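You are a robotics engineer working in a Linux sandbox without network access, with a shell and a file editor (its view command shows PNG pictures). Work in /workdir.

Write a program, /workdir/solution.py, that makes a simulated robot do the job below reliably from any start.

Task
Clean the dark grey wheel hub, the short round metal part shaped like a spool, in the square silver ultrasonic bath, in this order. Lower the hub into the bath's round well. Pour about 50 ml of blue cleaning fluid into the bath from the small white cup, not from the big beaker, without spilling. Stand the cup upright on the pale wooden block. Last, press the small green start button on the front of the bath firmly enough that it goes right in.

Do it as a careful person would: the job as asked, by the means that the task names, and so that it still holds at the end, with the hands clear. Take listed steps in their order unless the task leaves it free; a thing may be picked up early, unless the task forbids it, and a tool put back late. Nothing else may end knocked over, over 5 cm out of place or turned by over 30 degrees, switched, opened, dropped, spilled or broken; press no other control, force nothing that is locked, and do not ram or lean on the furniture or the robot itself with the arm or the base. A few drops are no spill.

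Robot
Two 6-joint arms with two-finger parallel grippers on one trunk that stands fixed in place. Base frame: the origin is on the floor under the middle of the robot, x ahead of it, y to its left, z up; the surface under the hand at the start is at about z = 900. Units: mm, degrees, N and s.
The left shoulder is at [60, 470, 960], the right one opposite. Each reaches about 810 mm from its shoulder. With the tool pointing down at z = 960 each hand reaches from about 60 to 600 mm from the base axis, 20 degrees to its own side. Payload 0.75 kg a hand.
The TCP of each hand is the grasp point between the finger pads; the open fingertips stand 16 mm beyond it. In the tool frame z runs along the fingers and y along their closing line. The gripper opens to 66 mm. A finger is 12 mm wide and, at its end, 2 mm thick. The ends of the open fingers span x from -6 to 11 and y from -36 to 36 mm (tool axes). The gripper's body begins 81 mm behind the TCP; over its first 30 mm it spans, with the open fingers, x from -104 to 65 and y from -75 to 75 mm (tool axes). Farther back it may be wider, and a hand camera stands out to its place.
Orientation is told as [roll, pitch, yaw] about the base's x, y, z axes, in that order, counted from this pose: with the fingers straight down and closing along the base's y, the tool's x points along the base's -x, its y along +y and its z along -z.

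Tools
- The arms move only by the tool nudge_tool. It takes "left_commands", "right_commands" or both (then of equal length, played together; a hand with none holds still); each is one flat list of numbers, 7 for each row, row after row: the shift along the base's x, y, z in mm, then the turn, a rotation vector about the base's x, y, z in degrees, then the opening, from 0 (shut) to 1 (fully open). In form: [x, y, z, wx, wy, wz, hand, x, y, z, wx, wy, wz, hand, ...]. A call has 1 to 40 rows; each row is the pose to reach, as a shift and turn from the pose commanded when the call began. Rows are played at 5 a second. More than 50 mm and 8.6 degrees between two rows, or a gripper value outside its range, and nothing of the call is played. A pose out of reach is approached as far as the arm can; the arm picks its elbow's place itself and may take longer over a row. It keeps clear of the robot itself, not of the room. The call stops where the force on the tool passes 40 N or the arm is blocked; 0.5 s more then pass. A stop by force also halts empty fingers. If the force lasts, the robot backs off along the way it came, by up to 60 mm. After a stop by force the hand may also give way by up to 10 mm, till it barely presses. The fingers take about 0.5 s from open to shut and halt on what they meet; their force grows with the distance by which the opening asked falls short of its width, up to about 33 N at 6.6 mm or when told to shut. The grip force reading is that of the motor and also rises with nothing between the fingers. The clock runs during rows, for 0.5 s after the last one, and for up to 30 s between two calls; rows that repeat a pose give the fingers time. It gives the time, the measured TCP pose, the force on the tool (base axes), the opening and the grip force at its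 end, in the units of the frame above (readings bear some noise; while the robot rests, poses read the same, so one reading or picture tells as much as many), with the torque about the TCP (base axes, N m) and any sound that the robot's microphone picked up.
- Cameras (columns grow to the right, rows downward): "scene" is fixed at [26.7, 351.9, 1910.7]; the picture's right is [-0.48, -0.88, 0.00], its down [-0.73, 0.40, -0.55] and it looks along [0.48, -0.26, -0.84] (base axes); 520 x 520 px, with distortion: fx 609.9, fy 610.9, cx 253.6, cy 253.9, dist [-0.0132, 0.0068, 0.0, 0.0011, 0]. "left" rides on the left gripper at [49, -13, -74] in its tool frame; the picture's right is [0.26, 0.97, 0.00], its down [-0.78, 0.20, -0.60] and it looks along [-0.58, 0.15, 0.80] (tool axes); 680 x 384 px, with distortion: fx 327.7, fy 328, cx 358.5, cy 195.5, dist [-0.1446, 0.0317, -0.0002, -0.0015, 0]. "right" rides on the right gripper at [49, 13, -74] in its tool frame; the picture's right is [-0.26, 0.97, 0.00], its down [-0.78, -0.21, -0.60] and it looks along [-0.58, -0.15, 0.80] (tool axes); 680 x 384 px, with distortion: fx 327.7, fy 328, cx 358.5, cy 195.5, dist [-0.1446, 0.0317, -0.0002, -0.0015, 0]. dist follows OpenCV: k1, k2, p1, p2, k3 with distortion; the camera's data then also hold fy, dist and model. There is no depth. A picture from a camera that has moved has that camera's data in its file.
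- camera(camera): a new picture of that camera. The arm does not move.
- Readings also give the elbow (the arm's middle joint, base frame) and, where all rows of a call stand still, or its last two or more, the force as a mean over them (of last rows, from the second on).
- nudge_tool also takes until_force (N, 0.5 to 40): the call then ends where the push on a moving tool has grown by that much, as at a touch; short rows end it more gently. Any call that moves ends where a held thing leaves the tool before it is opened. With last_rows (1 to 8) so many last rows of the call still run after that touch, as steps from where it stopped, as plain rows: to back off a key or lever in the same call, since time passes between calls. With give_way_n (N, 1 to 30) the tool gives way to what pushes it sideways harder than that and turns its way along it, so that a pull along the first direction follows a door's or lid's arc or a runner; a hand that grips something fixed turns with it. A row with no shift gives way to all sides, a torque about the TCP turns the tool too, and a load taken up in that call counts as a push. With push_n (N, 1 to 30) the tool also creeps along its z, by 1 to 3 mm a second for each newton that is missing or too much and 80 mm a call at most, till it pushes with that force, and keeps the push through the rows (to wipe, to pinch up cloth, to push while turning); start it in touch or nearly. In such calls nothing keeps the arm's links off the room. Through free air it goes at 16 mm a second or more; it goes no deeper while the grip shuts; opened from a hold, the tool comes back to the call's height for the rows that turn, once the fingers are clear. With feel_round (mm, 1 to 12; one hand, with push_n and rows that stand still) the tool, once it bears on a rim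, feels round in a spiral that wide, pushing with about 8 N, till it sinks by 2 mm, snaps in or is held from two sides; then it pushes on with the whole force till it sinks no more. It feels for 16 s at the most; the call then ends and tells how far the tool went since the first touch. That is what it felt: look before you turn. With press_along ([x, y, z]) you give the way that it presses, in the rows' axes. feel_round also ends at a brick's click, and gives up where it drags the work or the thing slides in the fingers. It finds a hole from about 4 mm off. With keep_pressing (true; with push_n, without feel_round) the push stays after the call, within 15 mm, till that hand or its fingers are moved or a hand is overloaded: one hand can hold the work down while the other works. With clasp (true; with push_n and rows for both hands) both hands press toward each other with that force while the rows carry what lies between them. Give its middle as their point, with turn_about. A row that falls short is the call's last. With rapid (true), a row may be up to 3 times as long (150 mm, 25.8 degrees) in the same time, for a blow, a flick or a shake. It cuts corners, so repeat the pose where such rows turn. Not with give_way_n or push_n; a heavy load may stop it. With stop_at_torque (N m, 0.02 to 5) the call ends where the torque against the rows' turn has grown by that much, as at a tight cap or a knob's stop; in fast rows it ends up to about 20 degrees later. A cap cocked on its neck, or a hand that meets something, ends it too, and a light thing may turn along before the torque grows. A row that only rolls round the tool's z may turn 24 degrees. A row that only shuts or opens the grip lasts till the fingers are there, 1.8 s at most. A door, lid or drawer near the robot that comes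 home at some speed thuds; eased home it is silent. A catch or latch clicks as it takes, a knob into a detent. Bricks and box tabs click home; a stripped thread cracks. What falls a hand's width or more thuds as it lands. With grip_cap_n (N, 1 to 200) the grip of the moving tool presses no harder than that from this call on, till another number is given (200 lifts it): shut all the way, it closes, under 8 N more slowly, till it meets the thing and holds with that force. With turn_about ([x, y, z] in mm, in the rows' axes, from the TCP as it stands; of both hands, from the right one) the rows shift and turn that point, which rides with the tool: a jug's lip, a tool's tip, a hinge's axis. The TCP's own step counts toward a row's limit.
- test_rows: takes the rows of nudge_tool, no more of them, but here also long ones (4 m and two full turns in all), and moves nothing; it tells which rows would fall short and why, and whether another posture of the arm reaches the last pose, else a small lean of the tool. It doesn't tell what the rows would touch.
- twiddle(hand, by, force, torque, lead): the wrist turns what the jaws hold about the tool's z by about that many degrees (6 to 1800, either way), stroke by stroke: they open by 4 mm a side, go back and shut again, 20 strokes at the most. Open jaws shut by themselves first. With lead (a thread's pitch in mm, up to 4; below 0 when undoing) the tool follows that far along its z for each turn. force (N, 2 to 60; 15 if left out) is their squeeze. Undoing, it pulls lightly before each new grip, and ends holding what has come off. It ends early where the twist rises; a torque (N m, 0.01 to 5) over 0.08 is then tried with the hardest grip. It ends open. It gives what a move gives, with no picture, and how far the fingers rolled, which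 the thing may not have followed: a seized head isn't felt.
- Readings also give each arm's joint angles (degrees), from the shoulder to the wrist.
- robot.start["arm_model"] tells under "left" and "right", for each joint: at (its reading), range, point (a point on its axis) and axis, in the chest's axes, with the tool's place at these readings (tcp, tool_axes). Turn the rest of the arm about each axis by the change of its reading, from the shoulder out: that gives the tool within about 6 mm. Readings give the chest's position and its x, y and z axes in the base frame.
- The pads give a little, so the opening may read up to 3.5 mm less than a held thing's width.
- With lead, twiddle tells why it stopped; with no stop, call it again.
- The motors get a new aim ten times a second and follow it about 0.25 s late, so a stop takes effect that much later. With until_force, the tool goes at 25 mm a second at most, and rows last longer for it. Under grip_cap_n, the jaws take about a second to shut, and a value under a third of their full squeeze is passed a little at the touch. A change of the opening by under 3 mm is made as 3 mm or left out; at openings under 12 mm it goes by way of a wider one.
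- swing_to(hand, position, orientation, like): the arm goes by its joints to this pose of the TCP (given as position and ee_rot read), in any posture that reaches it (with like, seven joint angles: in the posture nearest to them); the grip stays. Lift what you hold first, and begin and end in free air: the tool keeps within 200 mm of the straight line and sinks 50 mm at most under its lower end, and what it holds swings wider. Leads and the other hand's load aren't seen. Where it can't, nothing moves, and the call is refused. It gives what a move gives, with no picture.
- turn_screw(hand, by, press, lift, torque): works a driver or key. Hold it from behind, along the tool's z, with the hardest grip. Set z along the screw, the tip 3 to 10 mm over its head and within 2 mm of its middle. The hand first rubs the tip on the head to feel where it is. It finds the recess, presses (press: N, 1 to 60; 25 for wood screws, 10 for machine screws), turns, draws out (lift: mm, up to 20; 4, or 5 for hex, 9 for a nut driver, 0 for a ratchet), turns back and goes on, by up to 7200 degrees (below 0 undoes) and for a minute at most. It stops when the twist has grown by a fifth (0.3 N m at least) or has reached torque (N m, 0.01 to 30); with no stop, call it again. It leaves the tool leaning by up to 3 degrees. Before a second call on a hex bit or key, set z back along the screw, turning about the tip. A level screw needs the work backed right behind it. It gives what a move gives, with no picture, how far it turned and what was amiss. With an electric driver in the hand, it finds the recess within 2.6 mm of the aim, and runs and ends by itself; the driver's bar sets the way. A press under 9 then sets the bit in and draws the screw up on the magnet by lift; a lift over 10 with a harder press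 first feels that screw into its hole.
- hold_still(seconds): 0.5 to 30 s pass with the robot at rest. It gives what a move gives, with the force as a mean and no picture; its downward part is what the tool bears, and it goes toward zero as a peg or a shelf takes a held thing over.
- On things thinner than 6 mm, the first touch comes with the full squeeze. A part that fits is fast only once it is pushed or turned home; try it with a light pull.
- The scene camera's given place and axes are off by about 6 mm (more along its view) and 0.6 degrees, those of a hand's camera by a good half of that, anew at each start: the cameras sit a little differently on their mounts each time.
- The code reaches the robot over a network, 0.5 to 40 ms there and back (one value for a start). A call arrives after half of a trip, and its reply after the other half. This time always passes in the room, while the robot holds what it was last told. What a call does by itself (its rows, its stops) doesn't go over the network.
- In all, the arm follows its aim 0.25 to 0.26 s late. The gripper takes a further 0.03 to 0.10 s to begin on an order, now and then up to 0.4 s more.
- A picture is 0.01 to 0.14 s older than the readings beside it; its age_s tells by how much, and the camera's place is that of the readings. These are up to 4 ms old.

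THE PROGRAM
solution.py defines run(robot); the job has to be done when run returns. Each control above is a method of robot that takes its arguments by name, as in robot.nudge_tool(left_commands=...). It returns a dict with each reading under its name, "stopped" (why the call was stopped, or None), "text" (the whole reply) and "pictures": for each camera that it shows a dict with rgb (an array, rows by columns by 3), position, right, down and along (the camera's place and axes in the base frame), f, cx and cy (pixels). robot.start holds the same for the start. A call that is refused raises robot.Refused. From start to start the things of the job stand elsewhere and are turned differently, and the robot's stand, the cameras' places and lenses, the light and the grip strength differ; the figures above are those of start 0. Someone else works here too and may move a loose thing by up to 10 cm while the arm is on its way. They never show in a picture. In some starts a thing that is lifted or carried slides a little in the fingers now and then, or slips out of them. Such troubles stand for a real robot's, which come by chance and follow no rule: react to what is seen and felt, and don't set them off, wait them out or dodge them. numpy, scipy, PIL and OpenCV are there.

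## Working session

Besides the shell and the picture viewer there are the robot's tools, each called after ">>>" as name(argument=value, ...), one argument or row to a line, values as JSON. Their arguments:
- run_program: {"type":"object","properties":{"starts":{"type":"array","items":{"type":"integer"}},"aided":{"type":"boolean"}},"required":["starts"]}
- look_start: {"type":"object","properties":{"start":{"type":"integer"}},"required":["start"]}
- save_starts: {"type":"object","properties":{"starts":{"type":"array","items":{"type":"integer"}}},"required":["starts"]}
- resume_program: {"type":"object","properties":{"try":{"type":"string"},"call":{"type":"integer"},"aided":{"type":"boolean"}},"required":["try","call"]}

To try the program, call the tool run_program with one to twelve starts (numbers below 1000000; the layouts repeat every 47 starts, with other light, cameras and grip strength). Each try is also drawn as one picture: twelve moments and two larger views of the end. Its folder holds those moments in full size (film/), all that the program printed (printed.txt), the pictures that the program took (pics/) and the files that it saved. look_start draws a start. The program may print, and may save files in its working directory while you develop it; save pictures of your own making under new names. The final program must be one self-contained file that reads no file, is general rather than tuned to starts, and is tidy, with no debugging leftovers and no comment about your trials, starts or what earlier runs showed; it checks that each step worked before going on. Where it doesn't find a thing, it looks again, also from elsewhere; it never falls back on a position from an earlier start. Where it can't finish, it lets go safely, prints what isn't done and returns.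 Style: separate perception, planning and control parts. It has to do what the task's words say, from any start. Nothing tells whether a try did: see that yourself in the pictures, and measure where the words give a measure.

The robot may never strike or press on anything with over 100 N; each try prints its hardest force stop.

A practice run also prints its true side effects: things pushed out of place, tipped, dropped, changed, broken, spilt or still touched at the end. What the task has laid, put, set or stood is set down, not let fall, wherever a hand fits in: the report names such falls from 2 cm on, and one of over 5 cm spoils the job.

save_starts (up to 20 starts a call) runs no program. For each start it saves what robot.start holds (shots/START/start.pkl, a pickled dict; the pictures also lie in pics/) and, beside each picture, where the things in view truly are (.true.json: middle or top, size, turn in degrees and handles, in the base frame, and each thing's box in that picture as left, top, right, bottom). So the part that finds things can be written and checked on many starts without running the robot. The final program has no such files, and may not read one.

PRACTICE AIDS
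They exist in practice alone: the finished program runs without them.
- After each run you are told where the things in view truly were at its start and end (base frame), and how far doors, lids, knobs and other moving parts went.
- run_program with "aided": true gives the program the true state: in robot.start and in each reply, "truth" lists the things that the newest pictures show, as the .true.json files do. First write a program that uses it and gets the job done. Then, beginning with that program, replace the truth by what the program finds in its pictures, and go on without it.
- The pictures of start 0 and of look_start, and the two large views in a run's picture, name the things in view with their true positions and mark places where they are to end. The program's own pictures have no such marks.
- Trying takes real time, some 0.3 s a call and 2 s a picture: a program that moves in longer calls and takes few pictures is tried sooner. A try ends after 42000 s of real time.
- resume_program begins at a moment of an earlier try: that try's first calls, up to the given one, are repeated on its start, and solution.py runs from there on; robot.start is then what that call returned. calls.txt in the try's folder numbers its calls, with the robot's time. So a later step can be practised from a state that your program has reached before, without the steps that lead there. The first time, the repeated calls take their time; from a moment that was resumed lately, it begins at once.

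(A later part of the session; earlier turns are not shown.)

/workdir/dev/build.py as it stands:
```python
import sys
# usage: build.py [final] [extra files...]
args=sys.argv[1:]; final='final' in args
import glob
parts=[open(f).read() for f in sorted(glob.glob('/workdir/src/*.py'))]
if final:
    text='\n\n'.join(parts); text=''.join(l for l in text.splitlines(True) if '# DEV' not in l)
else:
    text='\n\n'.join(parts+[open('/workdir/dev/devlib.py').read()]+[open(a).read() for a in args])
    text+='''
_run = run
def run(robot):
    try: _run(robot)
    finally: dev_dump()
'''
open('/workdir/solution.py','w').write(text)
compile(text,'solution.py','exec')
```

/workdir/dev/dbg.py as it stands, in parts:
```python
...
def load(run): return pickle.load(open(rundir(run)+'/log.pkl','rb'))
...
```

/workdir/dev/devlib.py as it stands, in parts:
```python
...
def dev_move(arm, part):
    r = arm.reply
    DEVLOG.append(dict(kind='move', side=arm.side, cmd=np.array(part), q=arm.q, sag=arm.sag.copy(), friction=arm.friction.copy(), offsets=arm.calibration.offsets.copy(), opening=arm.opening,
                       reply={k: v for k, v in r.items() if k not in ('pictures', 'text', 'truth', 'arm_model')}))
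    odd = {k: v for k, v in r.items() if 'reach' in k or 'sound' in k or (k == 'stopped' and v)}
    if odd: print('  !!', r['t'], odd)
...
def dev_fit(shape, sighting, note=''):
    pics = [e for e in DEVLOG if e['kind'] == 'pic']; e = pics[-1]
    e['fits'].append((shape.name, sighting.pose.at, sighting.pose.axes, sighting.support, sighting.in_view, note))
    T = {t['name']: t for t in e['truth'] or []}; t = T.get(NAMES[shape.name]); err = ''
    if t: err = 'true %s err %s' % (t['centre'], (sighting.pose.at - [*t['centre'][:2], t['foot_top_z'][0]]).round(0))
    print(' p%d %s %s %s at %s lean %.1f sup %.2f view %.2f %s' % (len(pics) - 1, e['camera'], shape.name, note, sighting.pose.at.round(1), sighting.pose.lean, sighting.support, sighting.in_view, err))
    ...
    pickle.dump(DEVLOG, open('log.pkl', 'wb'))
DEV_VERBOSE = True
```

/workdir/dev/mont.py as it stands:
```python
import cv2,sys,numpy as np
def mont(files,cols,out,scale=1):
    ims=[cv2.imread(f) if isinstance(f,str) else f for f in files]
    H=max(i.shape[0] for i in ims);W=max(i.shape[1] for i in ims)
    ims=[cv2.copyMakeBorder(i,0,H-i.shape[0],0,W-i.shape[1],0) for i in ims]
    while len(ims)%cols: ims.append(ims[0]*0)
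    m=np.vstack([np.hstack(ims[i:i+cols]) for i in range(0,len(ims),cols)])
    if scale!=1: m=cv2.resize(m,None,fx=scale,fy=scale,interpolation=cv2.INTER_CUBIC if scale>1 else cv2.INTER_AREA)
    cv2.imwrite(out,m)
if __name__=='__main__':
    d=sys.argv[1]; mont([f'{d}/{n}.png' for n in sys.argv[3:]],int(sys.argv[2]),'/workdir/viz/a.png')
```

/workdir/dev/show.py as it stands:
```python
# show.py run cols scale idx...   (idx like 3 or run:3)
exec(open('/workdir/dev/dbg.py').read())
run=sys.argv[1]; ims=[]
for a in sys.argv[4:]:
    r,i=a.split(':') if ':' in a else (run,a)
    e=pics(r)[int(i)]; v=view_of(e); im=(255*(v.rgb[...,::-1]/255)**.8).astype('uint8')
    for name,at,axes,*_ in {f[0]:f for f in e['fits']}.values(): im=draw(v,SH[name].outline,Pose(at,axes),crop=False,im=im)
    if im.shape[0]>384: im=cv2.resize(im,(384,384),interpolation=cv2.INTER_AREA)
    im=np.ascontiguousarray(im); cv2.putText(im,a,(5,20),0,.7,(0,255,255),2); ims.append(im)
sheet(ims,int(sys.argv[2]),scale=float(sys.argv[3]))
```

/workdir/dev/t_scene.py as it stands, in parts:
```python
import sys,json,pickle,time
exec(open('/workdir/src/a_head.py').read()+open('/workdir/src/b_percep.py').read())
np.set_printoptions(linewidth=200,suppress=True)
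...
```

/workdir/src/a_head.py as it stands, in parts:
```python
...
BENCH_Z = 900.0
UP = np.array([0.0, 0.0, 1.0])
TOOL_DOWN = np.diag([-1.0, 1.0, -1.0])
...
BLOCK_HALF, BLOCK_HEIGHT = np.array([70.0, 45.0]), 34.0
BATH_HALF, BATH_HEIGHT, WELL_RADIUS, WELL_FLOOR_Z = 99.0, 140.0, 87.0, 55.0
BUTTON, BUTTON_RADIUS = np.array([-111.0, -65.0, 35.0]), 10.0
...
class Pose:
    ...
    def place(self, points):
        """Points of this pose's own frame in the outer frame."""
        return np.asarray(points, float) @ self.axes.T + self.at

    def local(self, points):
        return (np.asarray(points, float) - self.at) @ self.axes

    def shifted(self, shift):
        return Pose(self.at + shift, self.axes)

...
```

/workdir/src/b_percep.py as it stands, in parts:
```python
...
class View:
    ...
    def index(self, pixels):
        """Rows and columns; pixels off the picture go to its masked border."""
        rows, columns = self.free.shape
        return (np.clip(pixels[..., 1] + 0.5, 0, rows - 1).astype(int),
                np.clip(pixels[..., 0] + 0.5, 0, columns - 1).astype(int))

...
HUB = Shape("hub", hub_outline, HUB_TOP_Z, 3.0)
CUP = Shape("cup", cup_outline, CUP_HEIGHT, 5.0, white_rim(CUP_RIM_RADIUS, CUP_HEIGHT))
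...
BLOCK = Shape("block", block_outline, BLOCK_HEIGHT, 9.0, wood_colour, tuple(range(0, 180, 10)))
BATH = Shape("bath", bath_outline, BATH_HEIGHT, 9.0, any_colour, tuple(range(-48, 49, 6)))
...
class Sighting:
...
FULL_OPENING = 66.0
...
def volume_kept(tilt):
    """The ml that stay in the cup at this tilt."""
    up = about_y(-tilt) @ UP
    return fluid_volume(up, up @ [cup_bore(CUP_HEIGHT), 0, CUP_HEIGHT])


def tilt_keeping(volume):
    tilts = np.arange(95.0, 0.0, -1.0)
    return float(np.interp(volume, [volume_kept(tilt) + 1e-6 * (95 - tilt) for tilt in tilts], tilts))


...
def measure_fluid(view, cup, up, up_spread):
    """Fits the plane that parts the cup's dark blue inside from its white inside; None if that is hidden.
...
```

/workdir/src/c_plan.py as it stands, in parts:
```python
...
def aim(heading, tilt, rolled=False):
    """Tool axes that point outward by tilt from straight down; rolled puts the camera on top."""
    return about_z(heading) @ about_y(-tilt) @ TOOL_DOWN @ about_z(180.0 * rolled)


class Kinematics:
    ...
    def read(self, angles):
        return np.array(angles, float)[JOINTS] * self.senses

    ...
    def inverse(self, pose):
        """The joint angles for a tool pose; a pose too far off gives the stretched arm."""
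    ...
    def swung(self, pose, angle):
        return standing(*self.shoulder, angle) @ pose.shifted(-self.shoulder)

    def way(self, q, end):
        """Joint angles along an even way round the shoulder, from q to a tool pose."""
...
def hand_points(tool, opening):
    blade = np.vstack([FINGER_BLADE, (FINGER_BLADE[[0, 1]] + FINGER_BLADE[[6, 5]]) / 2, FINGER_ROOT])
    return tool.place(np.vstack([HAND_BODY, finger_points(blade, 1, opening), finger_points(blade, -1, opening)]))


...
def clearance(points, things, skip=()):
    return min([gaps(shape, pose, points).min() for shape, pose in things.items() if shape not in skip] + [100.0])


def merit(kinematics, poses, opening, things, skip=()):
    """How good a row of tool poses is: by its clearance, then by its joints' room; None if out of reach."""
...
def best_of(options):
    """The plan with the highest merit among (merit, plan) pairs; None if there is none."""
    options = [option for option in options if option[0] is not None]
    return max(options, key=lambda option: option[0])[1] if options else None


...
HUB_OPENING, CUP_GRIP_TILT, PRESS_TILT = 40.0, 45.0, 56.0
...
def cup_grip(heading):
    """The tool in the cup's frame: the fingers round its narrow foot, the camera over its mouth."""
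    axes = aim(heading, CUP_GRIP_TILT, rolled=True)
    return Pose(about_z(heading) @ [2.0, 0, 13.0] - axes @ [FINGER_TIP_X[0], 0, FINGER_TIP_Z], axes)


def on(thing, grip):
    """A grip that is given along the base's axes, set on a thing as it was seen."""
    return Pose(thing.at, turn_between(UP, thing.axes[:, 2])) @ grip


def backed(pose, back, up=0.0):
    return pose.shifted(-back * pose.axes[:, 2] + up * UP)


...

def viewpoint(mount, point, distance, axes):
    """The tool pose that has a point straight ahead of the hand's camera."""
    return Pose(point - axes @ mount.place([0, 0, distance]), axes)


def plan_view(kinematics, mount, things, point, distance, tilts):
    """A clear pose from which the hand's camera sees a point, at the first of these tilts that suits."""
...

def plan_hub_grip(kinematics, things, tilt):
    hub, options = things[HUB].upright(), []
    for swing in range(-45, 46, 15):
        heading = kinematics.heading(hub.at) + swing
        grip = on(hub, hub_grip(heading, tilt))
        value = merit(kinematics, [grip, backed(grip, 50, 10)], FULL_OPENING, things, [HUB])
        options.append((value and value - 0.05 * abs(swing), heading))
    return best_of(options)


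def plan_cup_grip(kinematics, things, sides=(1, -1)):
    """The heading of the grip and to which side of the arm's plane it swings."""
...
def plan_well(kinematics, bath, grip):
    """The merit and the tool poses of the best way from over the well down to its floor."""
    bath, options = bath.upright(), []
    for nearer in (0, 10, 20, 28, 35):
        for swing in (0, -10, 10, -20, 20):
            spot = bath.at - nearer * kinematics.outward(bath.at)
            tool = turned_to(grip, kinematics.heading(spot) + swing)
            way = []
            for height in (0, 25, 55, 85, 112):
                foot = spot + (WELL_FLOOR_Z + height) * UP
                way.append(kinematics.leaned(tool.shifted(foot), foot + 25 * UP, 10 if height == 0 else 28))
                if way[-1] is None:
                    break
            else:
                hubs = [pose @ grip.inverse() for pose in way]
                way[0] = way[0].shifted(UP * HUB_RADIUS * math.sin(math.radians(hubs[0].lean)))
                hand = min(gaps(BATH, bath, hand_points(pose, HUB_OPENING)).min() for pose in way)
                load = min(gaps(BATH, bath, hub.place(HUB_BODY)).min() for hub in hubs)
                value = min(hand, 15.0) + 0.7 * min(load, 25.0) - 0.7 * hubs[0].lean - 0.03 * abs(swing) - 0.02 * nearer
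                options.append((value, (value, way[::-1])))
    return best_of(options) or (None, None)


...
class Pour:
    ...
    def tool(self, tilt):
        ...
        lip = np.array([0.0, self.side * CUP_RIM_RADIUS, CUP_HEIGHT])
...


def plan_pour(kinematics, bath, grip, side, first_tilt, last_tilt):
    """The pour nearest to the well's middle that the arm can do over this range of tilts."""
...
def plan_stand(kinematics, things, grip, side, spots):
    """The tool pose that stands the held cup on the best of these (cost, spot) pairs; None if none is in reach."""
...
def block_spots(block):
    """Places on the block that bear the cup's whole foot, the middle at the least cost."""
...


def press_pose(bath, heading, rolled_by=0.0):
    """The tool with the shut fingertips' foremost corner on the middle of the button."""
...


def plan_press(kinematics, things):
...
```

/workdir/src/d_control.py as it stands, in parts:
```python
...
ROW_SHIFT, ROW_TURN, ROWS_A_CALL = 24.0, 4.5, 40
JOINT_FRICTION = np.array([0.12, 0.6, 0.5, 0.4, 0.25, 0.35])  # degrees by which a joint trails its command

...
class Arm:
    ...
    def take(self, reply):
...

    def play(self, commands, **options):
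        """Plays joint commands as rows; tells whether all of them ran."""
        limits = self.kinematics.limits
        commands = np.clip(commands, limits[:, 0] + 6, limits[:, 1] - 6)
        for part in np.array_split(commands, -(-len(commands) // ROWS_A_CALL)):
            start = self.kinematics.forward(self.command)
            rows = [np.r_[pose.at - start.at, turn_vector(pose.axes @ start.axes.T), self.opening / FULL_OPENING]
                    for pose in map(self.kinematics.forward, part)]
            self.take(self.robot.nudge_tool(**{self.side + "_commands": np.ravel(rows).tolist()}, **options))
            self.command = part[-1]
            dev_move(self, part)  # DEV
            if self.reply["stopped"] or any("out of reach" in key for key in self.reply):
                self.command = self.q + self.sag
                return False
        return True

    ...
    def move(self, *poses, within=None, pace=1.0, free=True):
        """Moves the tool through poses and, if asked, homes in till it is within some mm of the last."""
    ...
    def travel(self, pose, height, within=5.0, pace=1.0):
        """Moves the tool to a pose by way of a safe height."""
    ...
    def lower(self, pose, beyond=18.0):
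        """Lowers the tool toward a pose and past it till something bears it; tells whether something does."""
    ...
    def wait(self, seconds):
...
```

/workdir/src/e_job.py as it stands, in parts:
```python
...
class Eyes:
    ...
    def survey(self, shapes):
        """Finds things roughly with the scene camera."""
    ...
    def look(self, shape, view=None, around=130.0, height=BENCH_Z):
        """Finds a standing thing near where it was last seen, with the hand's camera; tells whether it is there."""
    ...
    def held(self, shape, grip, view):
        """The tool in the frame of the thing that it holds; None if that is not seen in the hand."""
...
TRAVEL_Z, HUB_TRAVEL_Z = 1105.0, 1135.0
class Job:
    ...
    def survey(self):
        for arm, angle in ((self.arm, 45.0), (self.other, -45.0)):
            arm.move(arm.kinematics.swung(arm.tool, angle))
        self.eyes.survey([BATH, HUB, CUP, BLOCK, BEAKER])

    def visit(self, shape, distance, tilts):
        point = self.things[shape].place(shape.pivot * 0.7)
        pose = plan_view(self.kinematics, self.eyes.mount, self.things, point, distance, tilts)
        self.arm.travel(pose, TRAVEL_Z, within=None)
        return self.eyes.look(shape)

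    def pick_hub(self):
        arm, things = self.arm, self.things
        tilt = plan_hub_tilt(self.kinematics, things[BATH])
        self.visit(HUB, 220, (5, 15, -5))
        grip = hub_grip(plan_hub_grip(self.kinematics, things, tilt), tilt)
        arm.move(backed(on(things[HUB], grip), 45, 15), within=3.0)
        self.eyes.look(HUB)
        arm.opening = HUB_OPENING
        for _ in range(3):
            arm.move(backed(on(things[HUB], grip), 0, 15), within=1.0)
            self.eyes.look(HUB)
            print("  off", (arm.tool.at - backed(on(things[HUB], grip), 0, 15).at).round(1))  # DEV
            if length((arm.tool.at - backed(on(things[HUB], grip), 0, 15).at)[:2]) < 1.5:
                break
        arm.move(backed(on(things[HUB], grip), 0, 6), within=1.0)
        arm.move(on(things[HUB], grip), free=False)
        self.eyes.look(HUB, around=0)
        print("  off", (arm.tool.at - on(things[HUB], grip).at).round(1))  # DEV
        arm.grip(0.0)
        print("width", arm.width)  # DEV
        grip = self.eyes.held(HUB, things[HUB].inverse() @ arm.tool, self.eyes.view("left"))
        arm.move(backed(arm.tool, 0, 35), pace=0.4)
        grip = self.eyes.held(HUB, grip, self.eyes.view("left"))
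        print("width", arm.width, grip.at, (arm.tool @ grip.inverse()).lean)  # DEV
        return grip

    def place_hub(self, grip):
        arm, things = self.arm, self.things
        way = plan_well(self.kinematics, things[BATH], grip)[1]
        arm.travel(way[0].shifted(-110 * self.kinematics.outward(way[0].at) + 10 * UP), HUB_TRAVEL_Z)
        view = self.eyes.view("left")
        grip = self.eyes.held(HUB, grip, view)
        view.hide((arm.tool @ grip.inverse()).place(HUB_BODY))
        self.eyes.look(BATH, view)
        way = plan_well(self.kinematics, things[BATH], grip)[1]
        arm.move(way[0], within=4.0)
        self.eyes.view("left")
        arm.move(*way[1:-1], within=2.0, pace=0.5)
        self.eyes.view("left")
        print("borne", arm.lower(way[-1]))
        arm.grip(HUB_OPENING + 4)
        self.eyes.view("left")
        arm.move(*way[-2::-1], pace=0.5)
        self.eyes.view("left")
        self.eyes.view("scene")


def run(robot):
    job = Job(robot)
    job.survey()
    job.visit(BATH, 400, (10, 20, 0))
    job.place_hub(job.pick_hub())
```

View /workdir/viz/a.png

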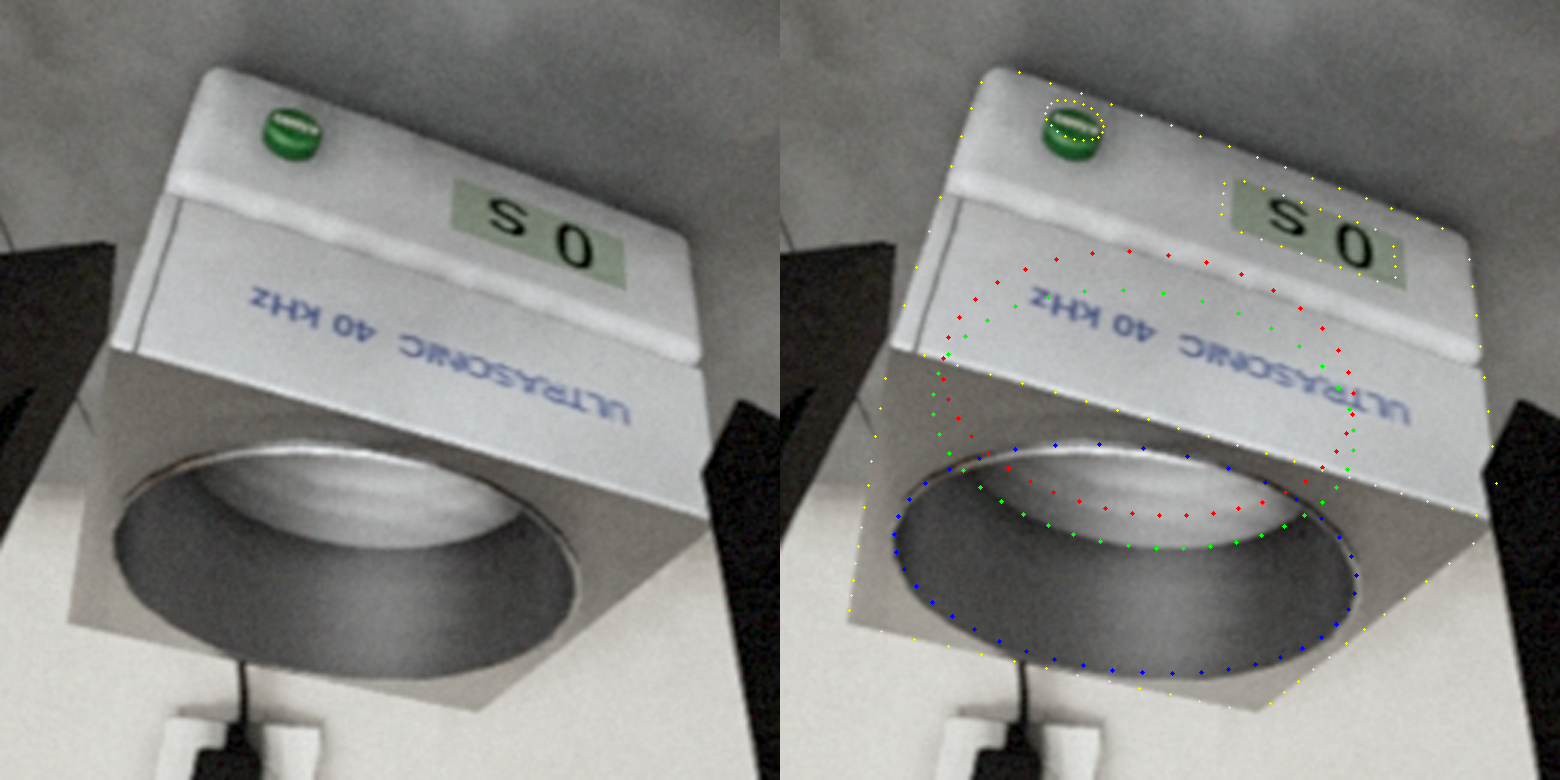

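View /workdir/runs/006_start0/film.png

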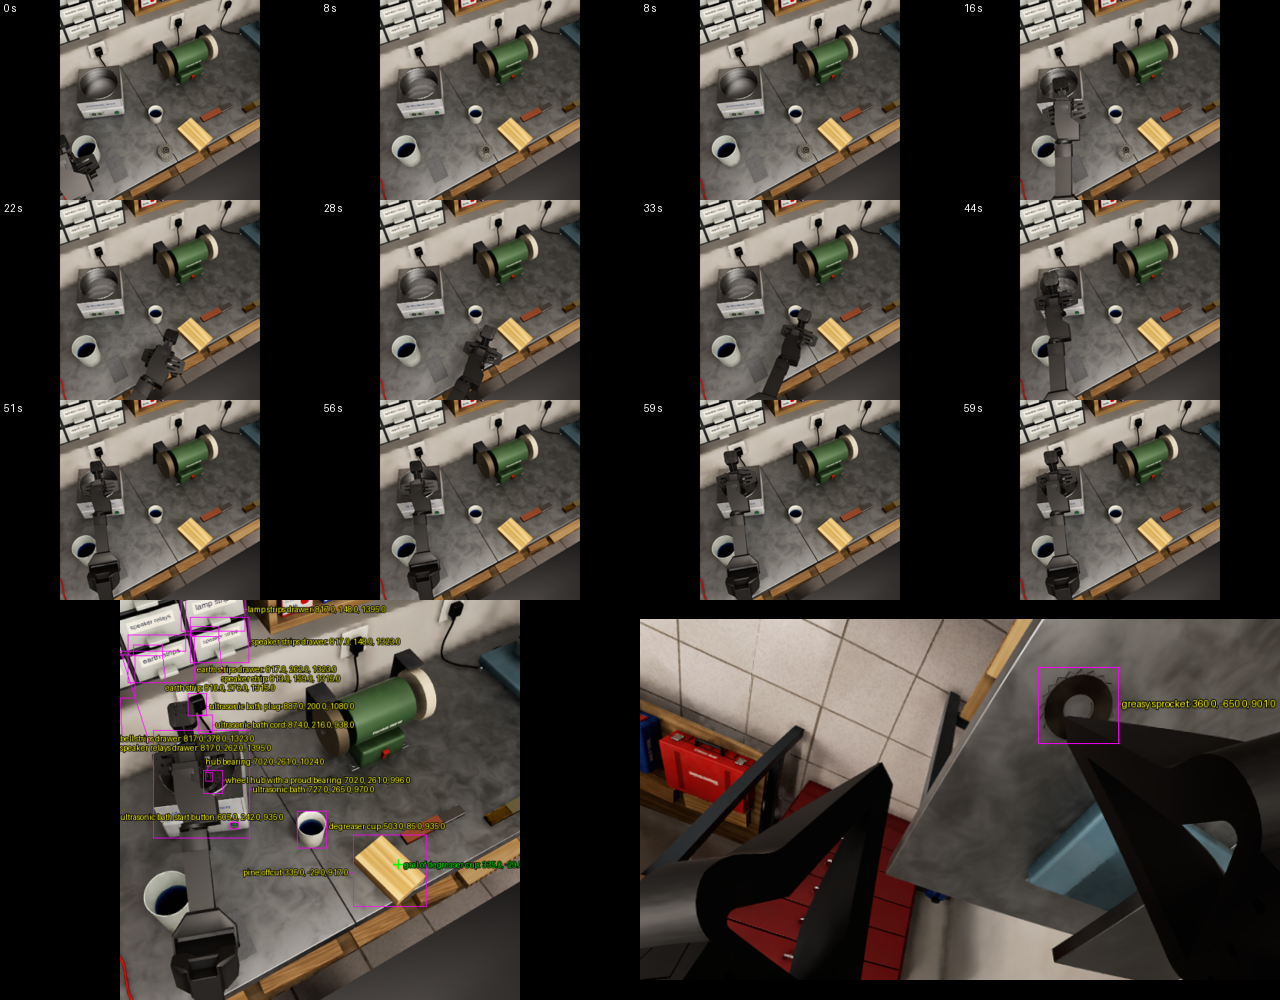

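```bash
cd /workdir && cat > dev/fric.py <<'E'
exec(open('/workdir/dev/dbg.py').read())
L=[e for e in load(sys.argv[1]) if e['kind']=='move' and e['side']=='left']
a,b=int(sys.argv[2]),int(sys.argv[3])
for p,e in list(zip(L,L[1:]))[a:b]:
    dq=e['q']-p['q']; lead=e['cmd'][-1]-e['q']; dc=e['cmd'][-1]-p['cmd'][-1]
    print('%5.1f %2d'%(e['reply']['t'],len(e['cmd'])),' | '.join('%6.1f %6.1f %5.2f'%(dc[j],dq[j],lead[j]) for j in range(6)))
E
python3 dev/fric.py 6 0 30
```

```text
 16.3 28  -68.4  -68.1 -0.25 |   26.6   26.3  0.42 |  -28.0  -27.0 -1.20 |    2.8    2.9 -0.08 |  -19.0  -19.4  0.38 |   -7.2   -7.0 -0.10
 22.1 21  -30.8  -31.1  0.06 |  -14.6  -14.5  0.32 |   41.6   40.7 -0.32 |   -4.5   -4.6 -0.02 |   -9.4   -9.2  0.20 |    2.9    2.7  0.11
 25.2 11    3.6    3.6  0.09 |   -3.4   -3.4  0.36 |   13.3   13.0 -0.07 |   -0.4   -0.5  0.04 |  -40.7  -40.4 -0.12 |    5.6    5.6  0.13
 26.6  4    0.0    0.0  0.09 |    7.3    7.1  0.55 |   -1.2    0.0 -1.22 |    1.4    1.1  0.34 |   -6.8   -7.2  0.29 |    0.8    1.2 -0.24
 27.5  2    0.0    0.0  0.10 |    0.2    0.2  0.53 |   -0.2   -0.2 -1.17 |   -1.3   -0.7 -0.26 |    0.9    0.8  0.40 |   -1.1   -1.2 -0.10
 28.5  2    0.0   -0.1  0.20 |   -0.0    0.1  0.42 |    1.0    0.3 -0.42 |    1.0    1.4 -0.66 |   -0.9   -0.9  0.42 |    1.5    0.2  1.24
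 29.4  2   -0.0    0.0  0.19 |   -1.2    0.0 -0.78 |   -1.3   -0.4 -1.27 |   -2.0   -2.4 -0.26 |    1.0    0.9  0.53 |    0.6    1.4  0.48
 30.3  2    0.1    0.1  0.20 |   -0.1    0.0 -0.89 |    1.1    0.0 -0.12 |    2.0    1.4  0.34 |   -0.9   -0.2 -0.15 |   -1.5   -0.6 -0.38
 32.4  6    6.3    6.3  0.22 |   13.1   11.8  0.45 |  -16.2  -15.0 -1.35 |   -7.8   -7.2 -0.25 |    4.2    3.6  0.46 |   11.0   10.2  0.42
 33.4  2   -0.0    0.1  0.10 |    0.4    0.5  0.37 |    2.6    1.5 -0.28 |   -0.3   -0.7  0.11 |   -3.1   -2.6 -0.00 |    0.6    0.9  0.07
 34.3  2   -0.2    0.0 -0.14 |    0.4    0.3  0.43 |    0.7    0.6 -0.18 |    0.9    0.6  0.45 |   -1.0   -1.3  0.26 |   -0.8   -0.5 -0.22
 35.9  4    0.0   -0.1 -0.04 |    0.0    0.0  0.43 |    0.0    0.2 -0.38 |    0.0    0.0  0.45 |    0.0   -0.5  0.76 |    0.0   -0.3  0.08
 37.9  7   -0.0    0.1 -0.14 |   -3.6   -1.0 -2.14 |   -4.9   -3.7 -1.60 |    1.5    1.3  0.68 |    6.0    6.2  0.58 |   -2.0   -1.2 -0.71
 43.7 26   27.3   27.1  0.11 |    3.6    1.6 -0.10 |  -26.7  -26.7 -1.56 |    5.7    6.2  0.18 |    8.7    9.1  0.16 |   -9.7   -9.9 -0.51
 44.6  2   -0.4   -0.2 -0.05 |    0.8    0.7  0.05 |    1.0    0.6 -1.13 |   -1.3   -0.8 -0.32 |    0.6    0.0  0.74 |    0.9    0.1  0.29
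 47.9 10    0.3    0.2  0.08 |   31.4   30.4  1.02 |  -50.3  -47.1 -4.34 |    1.1    0.7  0.08 |   17.3   15.9  2.12 |    0.3    0.3  0.32
 50.6 11   -0.3   -0.2 -0.07 |    8.0    8.1  0.92 |   -2.1   -2.6 -3.84 |   -1.2   -1.1 -0.02 |    5.2    5.2  2.16 |    0.0    0.4 -0.05
 51.5  2    0.3    0.2  0.06 |   -1.3    0.4 -0.79 |   -1.5   -0.9 -4.44 |    1.5    1.2  0.27 |    0.0    0.2  2.01 |   -1.1   -0.8 -0.32
 52.5  2   -0.3    0.0 -0.29 |   -0.5   -0.1 -1.19 |    1.4   -0.3 -2.74 |   -1.3   -1.0 -0.03 |   -0.7    0.1  1.26 |    1.1    0.4  0.41
 53.6  2   -0.1   -0.2 -0.20 |    3.9    0.6  2.07 |   -4.0   -0.6 -6.19 |    1.3    1.0  0.27 |    2.9    1.0  3.18 |    0.0    0.6 -0.16
 55.6  4    0.0    0.0 -0.20 |    0.0    0.2  1.87 |    0.0   -0.5 -5.69 |    0.0    0.1  0.17 |    0.0    0.4  2.78 |    0.0   -0.1 -0.06
 58.6 12    0.3    0.1  0.03 |   -9.2   -6.6 -0.75 |    2.2   -0.8 -2.70 |   -1.3   -1.3  0.17 |   -5.1   -3.5  1.15 |   -1.3   -1.3 -0.03
```

```bash
cd /workdir && python3 - <<'E'
p='src/a_head.py'; s=open(p).read()
s=s.replace('99.0, 140.0, 87.0, 55.0','99.0, 140.0, 87.0, 74.0'); open(p,'w').write(s)
p='src/c_plan.py'; s=open(p).read()
a=s.index('def viewpoint('); b=s.index('def plan_hub_grip(')
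s=s[:a]+'''def plan_view(kinematics, mount, things, point, distance, tilts, side=0):
    """A clear pose from which the hand's camera sees a point over the fingertips; rolled if a side is given."""
    options = []
    for rank, tilt in enumerate(tilts):
        for farther in (0, 40, 80):
            for swing in (20, 30, 45):
                axes = aim(kinematics.heading(point) + side * swing, tilt, rolled=side != 0)
                pose = Pose(point - axes @ mount.place(np.array([0, -0.15, 1]) * (distance + farther)), axes)
                if clearance(hand_points(pose, FULL_OPENING), things) > 30 and pose.at[2] > BENCH_Z + 60:
                    value = merit(kinematics, [pose], FULL_OPENING, things)
                    options.append((value and value - rank - 0.05 * farther - 0.02 * swing, pose))
    return best_of(options)


'''+s[b:]
s=s.replace('for height in (0, 25, 55, 85, 112):','for height in (0, 20, 45, 70, 95):')
open(p,'w').write(s)
p='src/d_control.py'; s=open(p).read()
s=s.replace('np.array([0.12, 0.6, 0.5, 0.4, 0.25, 0.35])','np.array([0.12, 0.7, 0.5, 0.25, 0.22, 0.22])')
s=s.replace('''    def play(self, commands''','''    def swing(self, pose):
        """Goes to a pose in free air in a way that makes the commanded pose known exactly."""
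        angles = Rotation.from_matrix(pose.axes @ TOOL_DOWN).as_euler("xyz", degrees=True)
        self.take(self.robot.swing_to(hand=self.side, position=pose.at.tolist(), orientation=angles.tolist()))
        self.command = self.kinematics.inverse(pose)
        dev_move(self, [self.command])  # DEV

    def play(self, commands''')
open(p,'w').write(s)
p='src/e_job.py'; s=open(p).read()
s=s.replace("arm.move(arm.kinematics.swung(arm.tool, angle))","arm.swing(arm.kinematics.swung(arm.tool, angle))")
s=s.replace('''    def visit(self, shape, distance, tilts):
        point = self.things[shape].place(shape.pivot * 0.7)
        pose = plan_view(self.kinematics, self.eyes.mount, self.things, point, distance, tilts)''','''    def visit(self, shape, distance, tilts, side=0):
        point = self.things[shape].place(shape.pivot * 0.7)
        pose = plan_view(self.kinematics, self.eyes.mount, self.things, point, distance, tilts, side)''')
a=s.index('        self.eyes.view("left")\n        arm.move(*way[1:-1]')
s=s[:a]+'''        arm.move(*way[1:-1], within=2.0, pace=0.5)
        print("borne", arm.lower(way[-1]))
        things[HUB] = arm.tool @ grip.inverse()
        arm.grip(HUB_OPENING + 4)
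        arm.move(*way[-2::-1], pace=0.5)
        arm.opening = FULL_OPENING

    def pick_cup(self):
        arm, things = self.arm, self.things
        side = plan_cup_grip(self.kinematics, things)[1]
        self.visit(BATH, 220, (45, 55, 65, 75), side)
        self.eyes.look(HUB, height=BENCH_Z + WELL_FLOOR_Z)
        self.visit(BLOCK, 220, (45, 55, 65, 75), side)
        self.visit(CUP, 200, (45, 55, 65, 75), side)
        grip = cup_grip(plan_cup_grip(self.kinematics, things, (side,))[0])
        arm.move(backed(on(things[CUP], grip), 20, 70), within=3.0)
        self.eyes.look(CUP)
        for back in (65, 30, 0):
            arm.move(backed(on(things[CUP], grip), back), within=1.2, pace=0.5)
            self.eyes.look(CUP, around=0)
            print("  off", (backed(on(things[CUP], grip), back).local(arm.tool.at)).round(1))  # DEV
        arm.grip(0.0, 8, grip_cap_n=15.0)
        print("width", arm.width, arm.reply["left_grasp_force"])  # DEV
        grip = things[CUP].inverse() @ arm.tool
        self.eyes.held(CUP, grip, self.eyes.view("left"))
        arm.move(backed(arm.tool, 0, 35), pace=0.4)
        self.eyes.held(CUP, grip, self.eyes.view("left"))
        print("width", arm.width, grip.at, (arm.tool @ grip.inverse()).lean)  # DEV
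        return grip, side

    def fluid(self, grip):
        view, cup = self.eyes.view("left"), self.arm.tool @ grip.inverse()
        fluid = measure_fluid(view, cup, cup.axes[2], 3.0)
        dev_fit(CUP, Sighting(cup, 0, 0), "fluid")  # DEV
        print("  fluid", fluid and (round(fluid.volume, 1), round(fluid.tilt, 1), round(fluid.misfit, 3), round(volume_kept(fluid.tilt), 1)), self.arm.width)  # DEV
        return fluid

    def pour(self, grip, side):
        arm, things = self.arm, self.things
        volume = self.fluid(grip).volume
        first, last = tilt_keeping(volume), tilt_keeping(volume - 50)
        pour = plan_pour(self.kinematics, things[BATH], grip, side, first - 25, last + 8)
        print("tilts", first, last, pour.spot, pour.heading)  # DEV
        arm.travel(pour.tool(0).shifted(10 * UP), TRAVEL_Z + 10, pace=0.6)
        self.fluid(grip)
        self.eyes.view("scene")
        arm.move(*[pour.tool(tilt) for tilt in np.linspace(5, first - 8, 6)], within=4.0, pace=0.5)
        self.fluid(grip)
        for tilt in np.arange(first - 4, last + 0.1, 3.0):
            arm.move(pour.tool(tilt), pace=0.3)
            arm.wait(1.0)
            print("tilt", tilt)  # DEV
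            self.fluid(grip)
        self.eyes.view("scene")
        arm.wait(3.0)
        self.fluid(grip)
        arm.move(*[pour.tool(tilt) for tilt in np.linspace(tilt - 8, 0, 6)], pace=0.6)
        self.fluid(grip)

    def stand_cup(self, grip, side):
        arm, things = self.arm, self.things
        del things[CUP]
        over, down = plan_stand(self.kinematics, things, grip, side, block_spots(things[BLOCK]))
        arm.travel(over, TRAVEL_Z + 10, within=3.0, pace=0.6)
        self.fluid(grip)
        self.eyes.view("scene")
        arm.move(down.shifted(18 * UP), within=2.0, pace=0.5)
        print("borne", arm.lower(down))
        things[CUP] = arm.tool @ grip.inverse()
        arm.grip(FULL_OPENING, 6)
        self.eyes.view("left")
        arm.move(backed(arm.tool, 65), pace=0.5)
        arm.move(backed(arm.tool, -20, 60), pace=0.5)
        self.eyes.look(CUP, height=BENCH_Z + BLOCK_HEIGHT)

    def press(self):
        arm, things = self.arm, self.things
        self.visit(BATH, 330, (20, 10, 30))
        heading = plan_press(self.kinematics, things)
        inward = things[BATH].axes[:, 0]
        arm.travel(backed(press_pose(things[BATH], heading).shifted(-25 * inward), 70, 20), TRAVEL_Z)
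        self.eyes.look(BATH, around=0)
        arm.move(press_pose(things[BATH], heading).shifted(-25 * inward), within=2.0)
        self.eyes.view("left")
        arm.grip(0.0, grip_cap_n=200)
        self.eyes.view("left")


def run(robot):
    job = Job(robot)
    job.survey()
    job.visit(BATH, 400, (10, 20, 0))
    job.place_hub(job.pick_hub())
    grip, side = job.pick_cup()
    job.pour(grip, side)
    job.stand_cup(grip, side)
    job.press()
'''
open(p,'w').write(s)
E
sed -i 's/^DEV_VERBOSE = True/DEV_VERBOSE = False/' dev/devlib.py; python3 dev/build.py
```

```text
(no output)
```

>>> run_program(
  starts=[0],
  aided=true,
)

```text
start 0: the program ran to its end; ended at 208 s after 129 calls; force stops 1, the hardest at 40 N; side effects: spilled 9 ml or g; something was spilt; picture: runs/007_start0/film.png
truly, at the start (base frame, mm): wheel hub with a proud bearing middle [323.0, 132.0, 922.0], turned -153.0 degrees; ultrasonic bath middle [727.0, 265.0, 970.0], turned -111.0 degrees; degreaser cup middle [503.0, 85.0, 935.0], turned 18.0 degrees; pine offcut middle [335.0, -29.0, 917.0], turned 12.0 degrees; ultrasonic bath start button middle [605.0, 242.0, 935.0], slid to -0.0 (shut 0.0, open 4.0); tarnished brass strip middle [329.0, -415.0, 906.0], turned 90.0 degrees; beaker of cleaning fluid middle [468.0, 430.0, 965.0], turned 90.0 degrees; oily rag middle [370.0, 344.0, 902.0], its own corners [[425.0, 317.0, 901.0], [423.0, 317.0, 903.0], [315.0, 319.0, 903.0], [316.0, 319.0, 901.0]], 72% lying open; greasy sprocket middle [360.0, -650.0, 901.0], turned 90.0 degrees; red charger lead middle [451.0, 615.0, 908.0]; red charger clip middle [488.0, 660.0, 946.0], turned 90.0 degrees; rusty steel bar middle [388.0, -200.0, 906.0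], turned -90.0 degrees; black charger clip middle [488.0, 740.0, 946.0], turned 90.0 degrees; hub bearing middle [323.0, 132.0, 950.0], slid to 0.0 (shut 0.0, open 9.0); black charger lead middle [451.0, 785.0, 908.0]; car charger dial middle [647.0, 658.0, 975.0], turned to 0.0 degrees (shut 0.0, open 140.0)
truly, at the end (base frame, mm): wheel hub with a proud bearing middle [696.0, 263.0, 996.0], turned -130.0 degrees; ultrasonic bath middle [727.0, 265.0, 970.0], turned -111.0 degrees; degreaser cup middle [336.0, -28.0, 969.0], turned -2.0 degrees; pine offcut middle [335.0, -29.0, 917.0], turned 12.0 degrees; ultrasonic bath start button middle [605.0, 242.0, 935.0], slid to -0.0 (shut 0.0, open 4.0); hub bearing middle [696.0, 263.0, 1024.0], slid to 0.0 (shut 0.0, open 9.0); beaker of cleaning fluid middle [468.0, 430.0, 965.0], turned 90.0 degrees; oily rag middle [370.0, 344.0, 902.0], its own corners [[425.0, 317.0, 901.0], [423.0, 317.0, 903.0], [315.0, 319.0, 903.0], [316.0, 319.0, 901.0]], 72% lying open; greasy sprocket middle [360.0, -650.0, 901.0], turned 90.0 degrees; ultrasonic bath cord middle [874.0, 216.0, 938.0]; ultrasonic bath plug middle [887.0, 200.0, 1080.0], turned -90.0 degrees; tarnished brass strip middle [329.0, -415.0, 906.0], turned 90.0 degrees; red charger lead middle [451.0, 615.0, 908.0]; earth strip middle [810.0, 276.0, 1315.0], turned -95.0 degrees
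truly, parts that move: ultrasonic bath start button slides from 0 (shut) to 4 (open) mm: -0 at the start, -0 to -0 on the way, -0 at the end; hub bearing slides from 0 (shut) to 9 (open) mm: 0 at the start, 0 to 0 on the way, 0 at the end; car charger dial turns from 0 (shut) to 140 (open) degrees: 0 at the start, 0 to 0 on the way, 0 at the end; earth strips drawer slides from 0 (shut) to 115 (open) mm: 0 at the start, 0 to 0 on the way, 0 at the end; bell strips drawer slides from 0 (shut) to 115 (open) mm: 0 at the start, 0 to 0 on the way, 0 at the end; speaker relays drawer slides from 0 (shut) to 115 (open) mm: 0 at the start, 0 to 0 on the way, 0 at the end; speaker strips drawer slides from 0 (shut) to 115 (open) mm: 0 at the start, 0 to 0 on the way, 0 at the end; bench polisher switch turns from -14 (shut) to 14 (open) degrees: -14 at the start, -14 to -14 on the way, -14 at the end
}
 p22 left cup fluid at [ 739.7  323.8 1052.1] lean 21.3 sup 0.00 view 0.00 true [727.0, 305.0, 1088.0] err [13. 19. 10.]
  fluid (96.0, 20.3, 0.009, 150.6) 57.6
tilt 41.73463627247143
 p23 left cup fluid at [ 760.7  326.  1055.4] lean 40.5 sup 0.00 view 0.00 true [738.0, 303.0, 1087.0] err [23. 23. 20.]
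  fluid (93.9, 37.1, 0.006, 114.4) 57.6
tilt 44.73463627247143
 p24 left cup fluid at [ 760.6  324.7 1073.6] lean 44.9 sup 0.00 view 0.00 true [736.0, 302.0, 1104.0] err [25. 23. 23.]
  fluid (91.2, 42.2, 0.009, 101.1) 57.6
tilt 47.73463627247143
 p25 left cup fluid at [ 761.1  324.3 1073.1] lean 47.8 sup 0.00 view 0.00 true [735.0, 301.0, 1101.0] err [26. 23. 25.]
  fluid (82.5, 45.3, 0.017, 92.1) 57.6
tilt 50.73463627247143
 p26 left cup fluid at [ 764.4  322.8 1078.1] lean 50.8 sup 0.00 view 0.00 true [737.0, 300.0, 1105.0] err [27. 23. 25.]
  fluid (72.3, 48.8, 0.016, 81.3) 57.6
tilt 53.73463627247143
 p27 left cup fluid at [ 765.8  320.2 1078.3] lean 53.8 sup 0.00 view 0.00 true [737.0, 297.0, 1104.0] err [29. 23. 27.]
  fluid (60.4, 51.9, 0.019, 70.9) 57.6
tilt 56.73463627247143
 p28 left cup fluid at [ 767.5  319.8 1085.2] lean 56.9 sup 0.00 view 0.00 true [737.0, 297.0, 1109.0] err [30. 23. 28.]
  fluid (50.5, 55.5, 0.014, 59.2) 57.6
tilt 59.73463627247143
 p29 left cup fluid at [ 768.8  318.2 1088.7] lean 59.6 sup 0.00 view 0.00 true [737.0, 297.0, 1111.0] err [32. 21. 30.]
  fluid (41.8, 57.7, 0.011, 52.4) 57.6
 p31 left cup fluid at [ 768.8  318.2 1088.7] lean 59.6 sup 0.00 view 0.00 true [737.0, 297.0, 1111.0] err [32. 21. 30.]
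  fluid (37.8, 57.5, 0.01, 53.1) 57.6
 p32 left cup fluid at [ 716.   308.9 1065.1] lean 1.1 sup 0.00 view 0.00 true [711.0, 301.0, 1102.0] err [5. 8. 1.]
  fluid (50.4, 8.8, 0.034, 172.3) 57.6
 p33 left cup fluid at [342.9 -21.  982.2] lean 0.6 sup 0.00 view 0.00 true [337.0, -29.0, 1019.0] err [6. 8. 0.]
  fluid (44.4, 4.8, 0.006, 179.8) 57.6
borne True
  fluid (42.0, 3.3, 0.003)
 p36 left cup  at [342.9 -16.8 932.4] lean 1.2 sup 0.88 view 1.00 true [336.0, -28.0, 969.0] err [ 7. 11. -2.]
   offsets [-0.  -0.4  0.5  1.3 -0.9  0.1] now [342.5 -18.9 933.9] 0.4
 p37 left bath  at [724.1 271.2 893.6] lean 1.3 sup 0.66 view 0.72 true [727.0, 265.0, 970.0] err [-3.  6. -6.]
   offsets [-0.  -0.5  0.5  1.6 -1.8 -0.7] now [731.4 271.5 899.9] 0.2
 p38 left bath  at [737.9 276.1 897.6] lean 1.9 sup 0.66 view 0.85 true [727.0, 265.0, 970.0] err [11. 11. -2.]
   offsets [-0.  -0.4  0.2  2.6 -2.2 -2.5] now [740.9 273.1 902.2] 0.7
```

```bash
cd /workdir; grep -n -A42 'borne' runs/007_start0/printed.txt | head -48 | cut -c1-220; python3 dev/show.py 7 3 0.7 10 11 12 14 16 17 18 19 20 22 25 29
```

```text
28:borne True
29- p9 left bath first at [727.9 260.  898.9] lean 2.7 sup 0.52 view 0.57 true [727.0, 265.0, 970.0] err [ 1. -5. -1.]
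30- p9 left bath  at [730.2 254.5 881.5] lean 3.6 sup 0.50 view 0.73 true [727.0, 265.0, 970.0] err [  3. -11. -18.]
31-   offsets [-0.  -1.  -0.1  2.4 -1.1  1.2] now [730.6 264.1 889.1] 1.5
32- p10 left hub  at [704.4 277.5 981.7] lean 2.3 sup 0.88 view 1.00 true [696.0, 263.0, 996.0] err [ 8. 15.  8.]
33-   offsets [-0.  -0.7 -0.   2.4 -0.9  0.2] now [702.9 276.3 977.5] 1.2
34- p11 left block  at [346.9 -19.2 903.7] lean 1.6 sup 0.89 view 0.88 true [335.0, -29.0, 917.0] err [12. 10.  4.]
35-   offsets [-0.  -0.6  0.2  1.7 -0.5 -0.2] now [341.5 -19.3 901.5] 0.4
36-  fluid (88.2, 3.9, 0.003)
37- p12 left cup  at [506.8  94.4 903.1] lean 0.4 sup 0.82 view 1.00 true [503.0, 85.0, 935.0] err [4. 9. 3.]
38-   offsets [-0.  -0.5  0.3  1.6 -0.5 -0.2] now [505.6  94.5 901.4] 0.1
39-  fluid (89.5, 4.2, 0.005)
40- p13 left cup  at [507.4  92.9 901.6] lean 0.4 sup 0.84 view 1.00 true [503.0, 85.0, 935.0] err [4. 8. 2.]
41-   offsets [-0.  -0.5  0.3  1.6 -0.3 -0.1] now [506.4  93.2 900.5] 0.2
42-  fluid (85.9, 3.4, 0.006)
43- p14 left cup  at [505.1  92.8 903.7] lean 1.0 sup 0.48 view 0.66 true [503.0, 85.0, 935.0] err [2. 8. 4.]
44-   offsets [-0.  -0.2  0.4  1.4 -0.8  0.1] now [507.   93.  902.1] 0.9
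45-  off [-3.9  0.3  2.9]
46-  fluid (86.5, 5.0, 0.007)
47- p15 left cup  at [508.6  90.6 900.6] lean 1.3 sup 0.84 view 0.67 true [503.0, 85.0, 935.0] err [6. 6. 1.]
48-   offsets [-0.  -0.3  0.5  1.6 -0.3  0.1] now [506.2  91.2 899.8] 0.8
49-  off [ 0.5 -0.5 -1.8]
50-  fluid (89.9, 1.0, 0.004)
51- p16 left cup  at [505.5  91.3 899.3] lean 1.2 sup 0.88 view 0.46 true [503.0, 85.0, 935.0] err [ 3.  6. -1.]
52-   offsets [-0.  -0.4  0.5  1.8 -0.5  0.5] now [506.6  91.8 899.9] 0.6
53-  off [0.7 0.2 0.1]
54-width 57.6 15.3
55- p17 left cup held at [508.   92.9 899.6] lean 1.0 sup 0.98 view 0.43 true [503.0, 85.0, 935.0] err [ 5.  8. -0.]
56- p18 left cup held at [507.3  93.7 921.6] lean 0.9 sup 0.81 view 0.46 true [503.0, 86.0, 958.0] err [ 4.  8. -0.]
57-width 57.6 [-3.37280138  7.14700483 24.75410094] 1.781739043565079
58- p19 left cup fluid at [506.7  93.5 922.5] lean 1.8 sup 0.00 view 0.00 true [503.0, 86.0, 958.0] err [4. 8. 0.]
59-  fluid (90.9, 3.1, 0.007, 182.9) 57.6
60-tilts 45.73463627247143 61.777026665162 [ 700.39387165  281.46865283 1029.14596075] -32.05372289707891
61- p20 left cup fluid at [ 717.7  310.1 1066.6] lean 0.3 sup 0.00 view 0.00 true [713.0, 303.0, 1103.0] err [5. 7. 1.]
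62-  fluid (96.1, 7.8, 0.006, 174.2) 57.6
63-  !! 119.6 {'stopped': 'stopped in row 17 (left hand): the force on the tool passed its limit at 40 N (the readings are from after the stop); the commanded pose is now the measured one'}
64- p22 left cup fluid at [ 739.7  323.8 1052.1] lean 21.3 sup 0.00 view 0.00 true [727.0, 305.0, 1088.0] err [13. 19. 10.]
65-  fluid (96.0, 20.3, 0.009, 150.6) 57.6
66-tilt 41.73463627247143
67- p23 left cup fluid at [ 760.7  326.  1055.4] lean 40.5 sup 0.00 view 0.00 true [738.0, 303.0, 1087.0] err [23. 23. 20.]
68-  fluid (93.9, 37.1, 0.006, 114.4) 57.6
69-tilt 44.73463627247143
70- p24 left cup fluid at [ 760.6  324.7 1073.6] lean 44.9 sup 0.00 view 0.00 true [736.0, 302.0, 1104.0] err [25. 23. 23.]
--
93:borne True
94-  fluid (42.0, 3.3, 0.003)
95- p36 left cup  at [342.9 -16.8 932.4] lean 1.2 sup 0.88 view 1.00 true [336.0, -28.0, 969.0] err [ 7. 11. -2.]
96-   offsets [-0.  -0.4  0.5  1.3 -0.9  0.1] now [342.5 -18.9 933.9] 0.4
```

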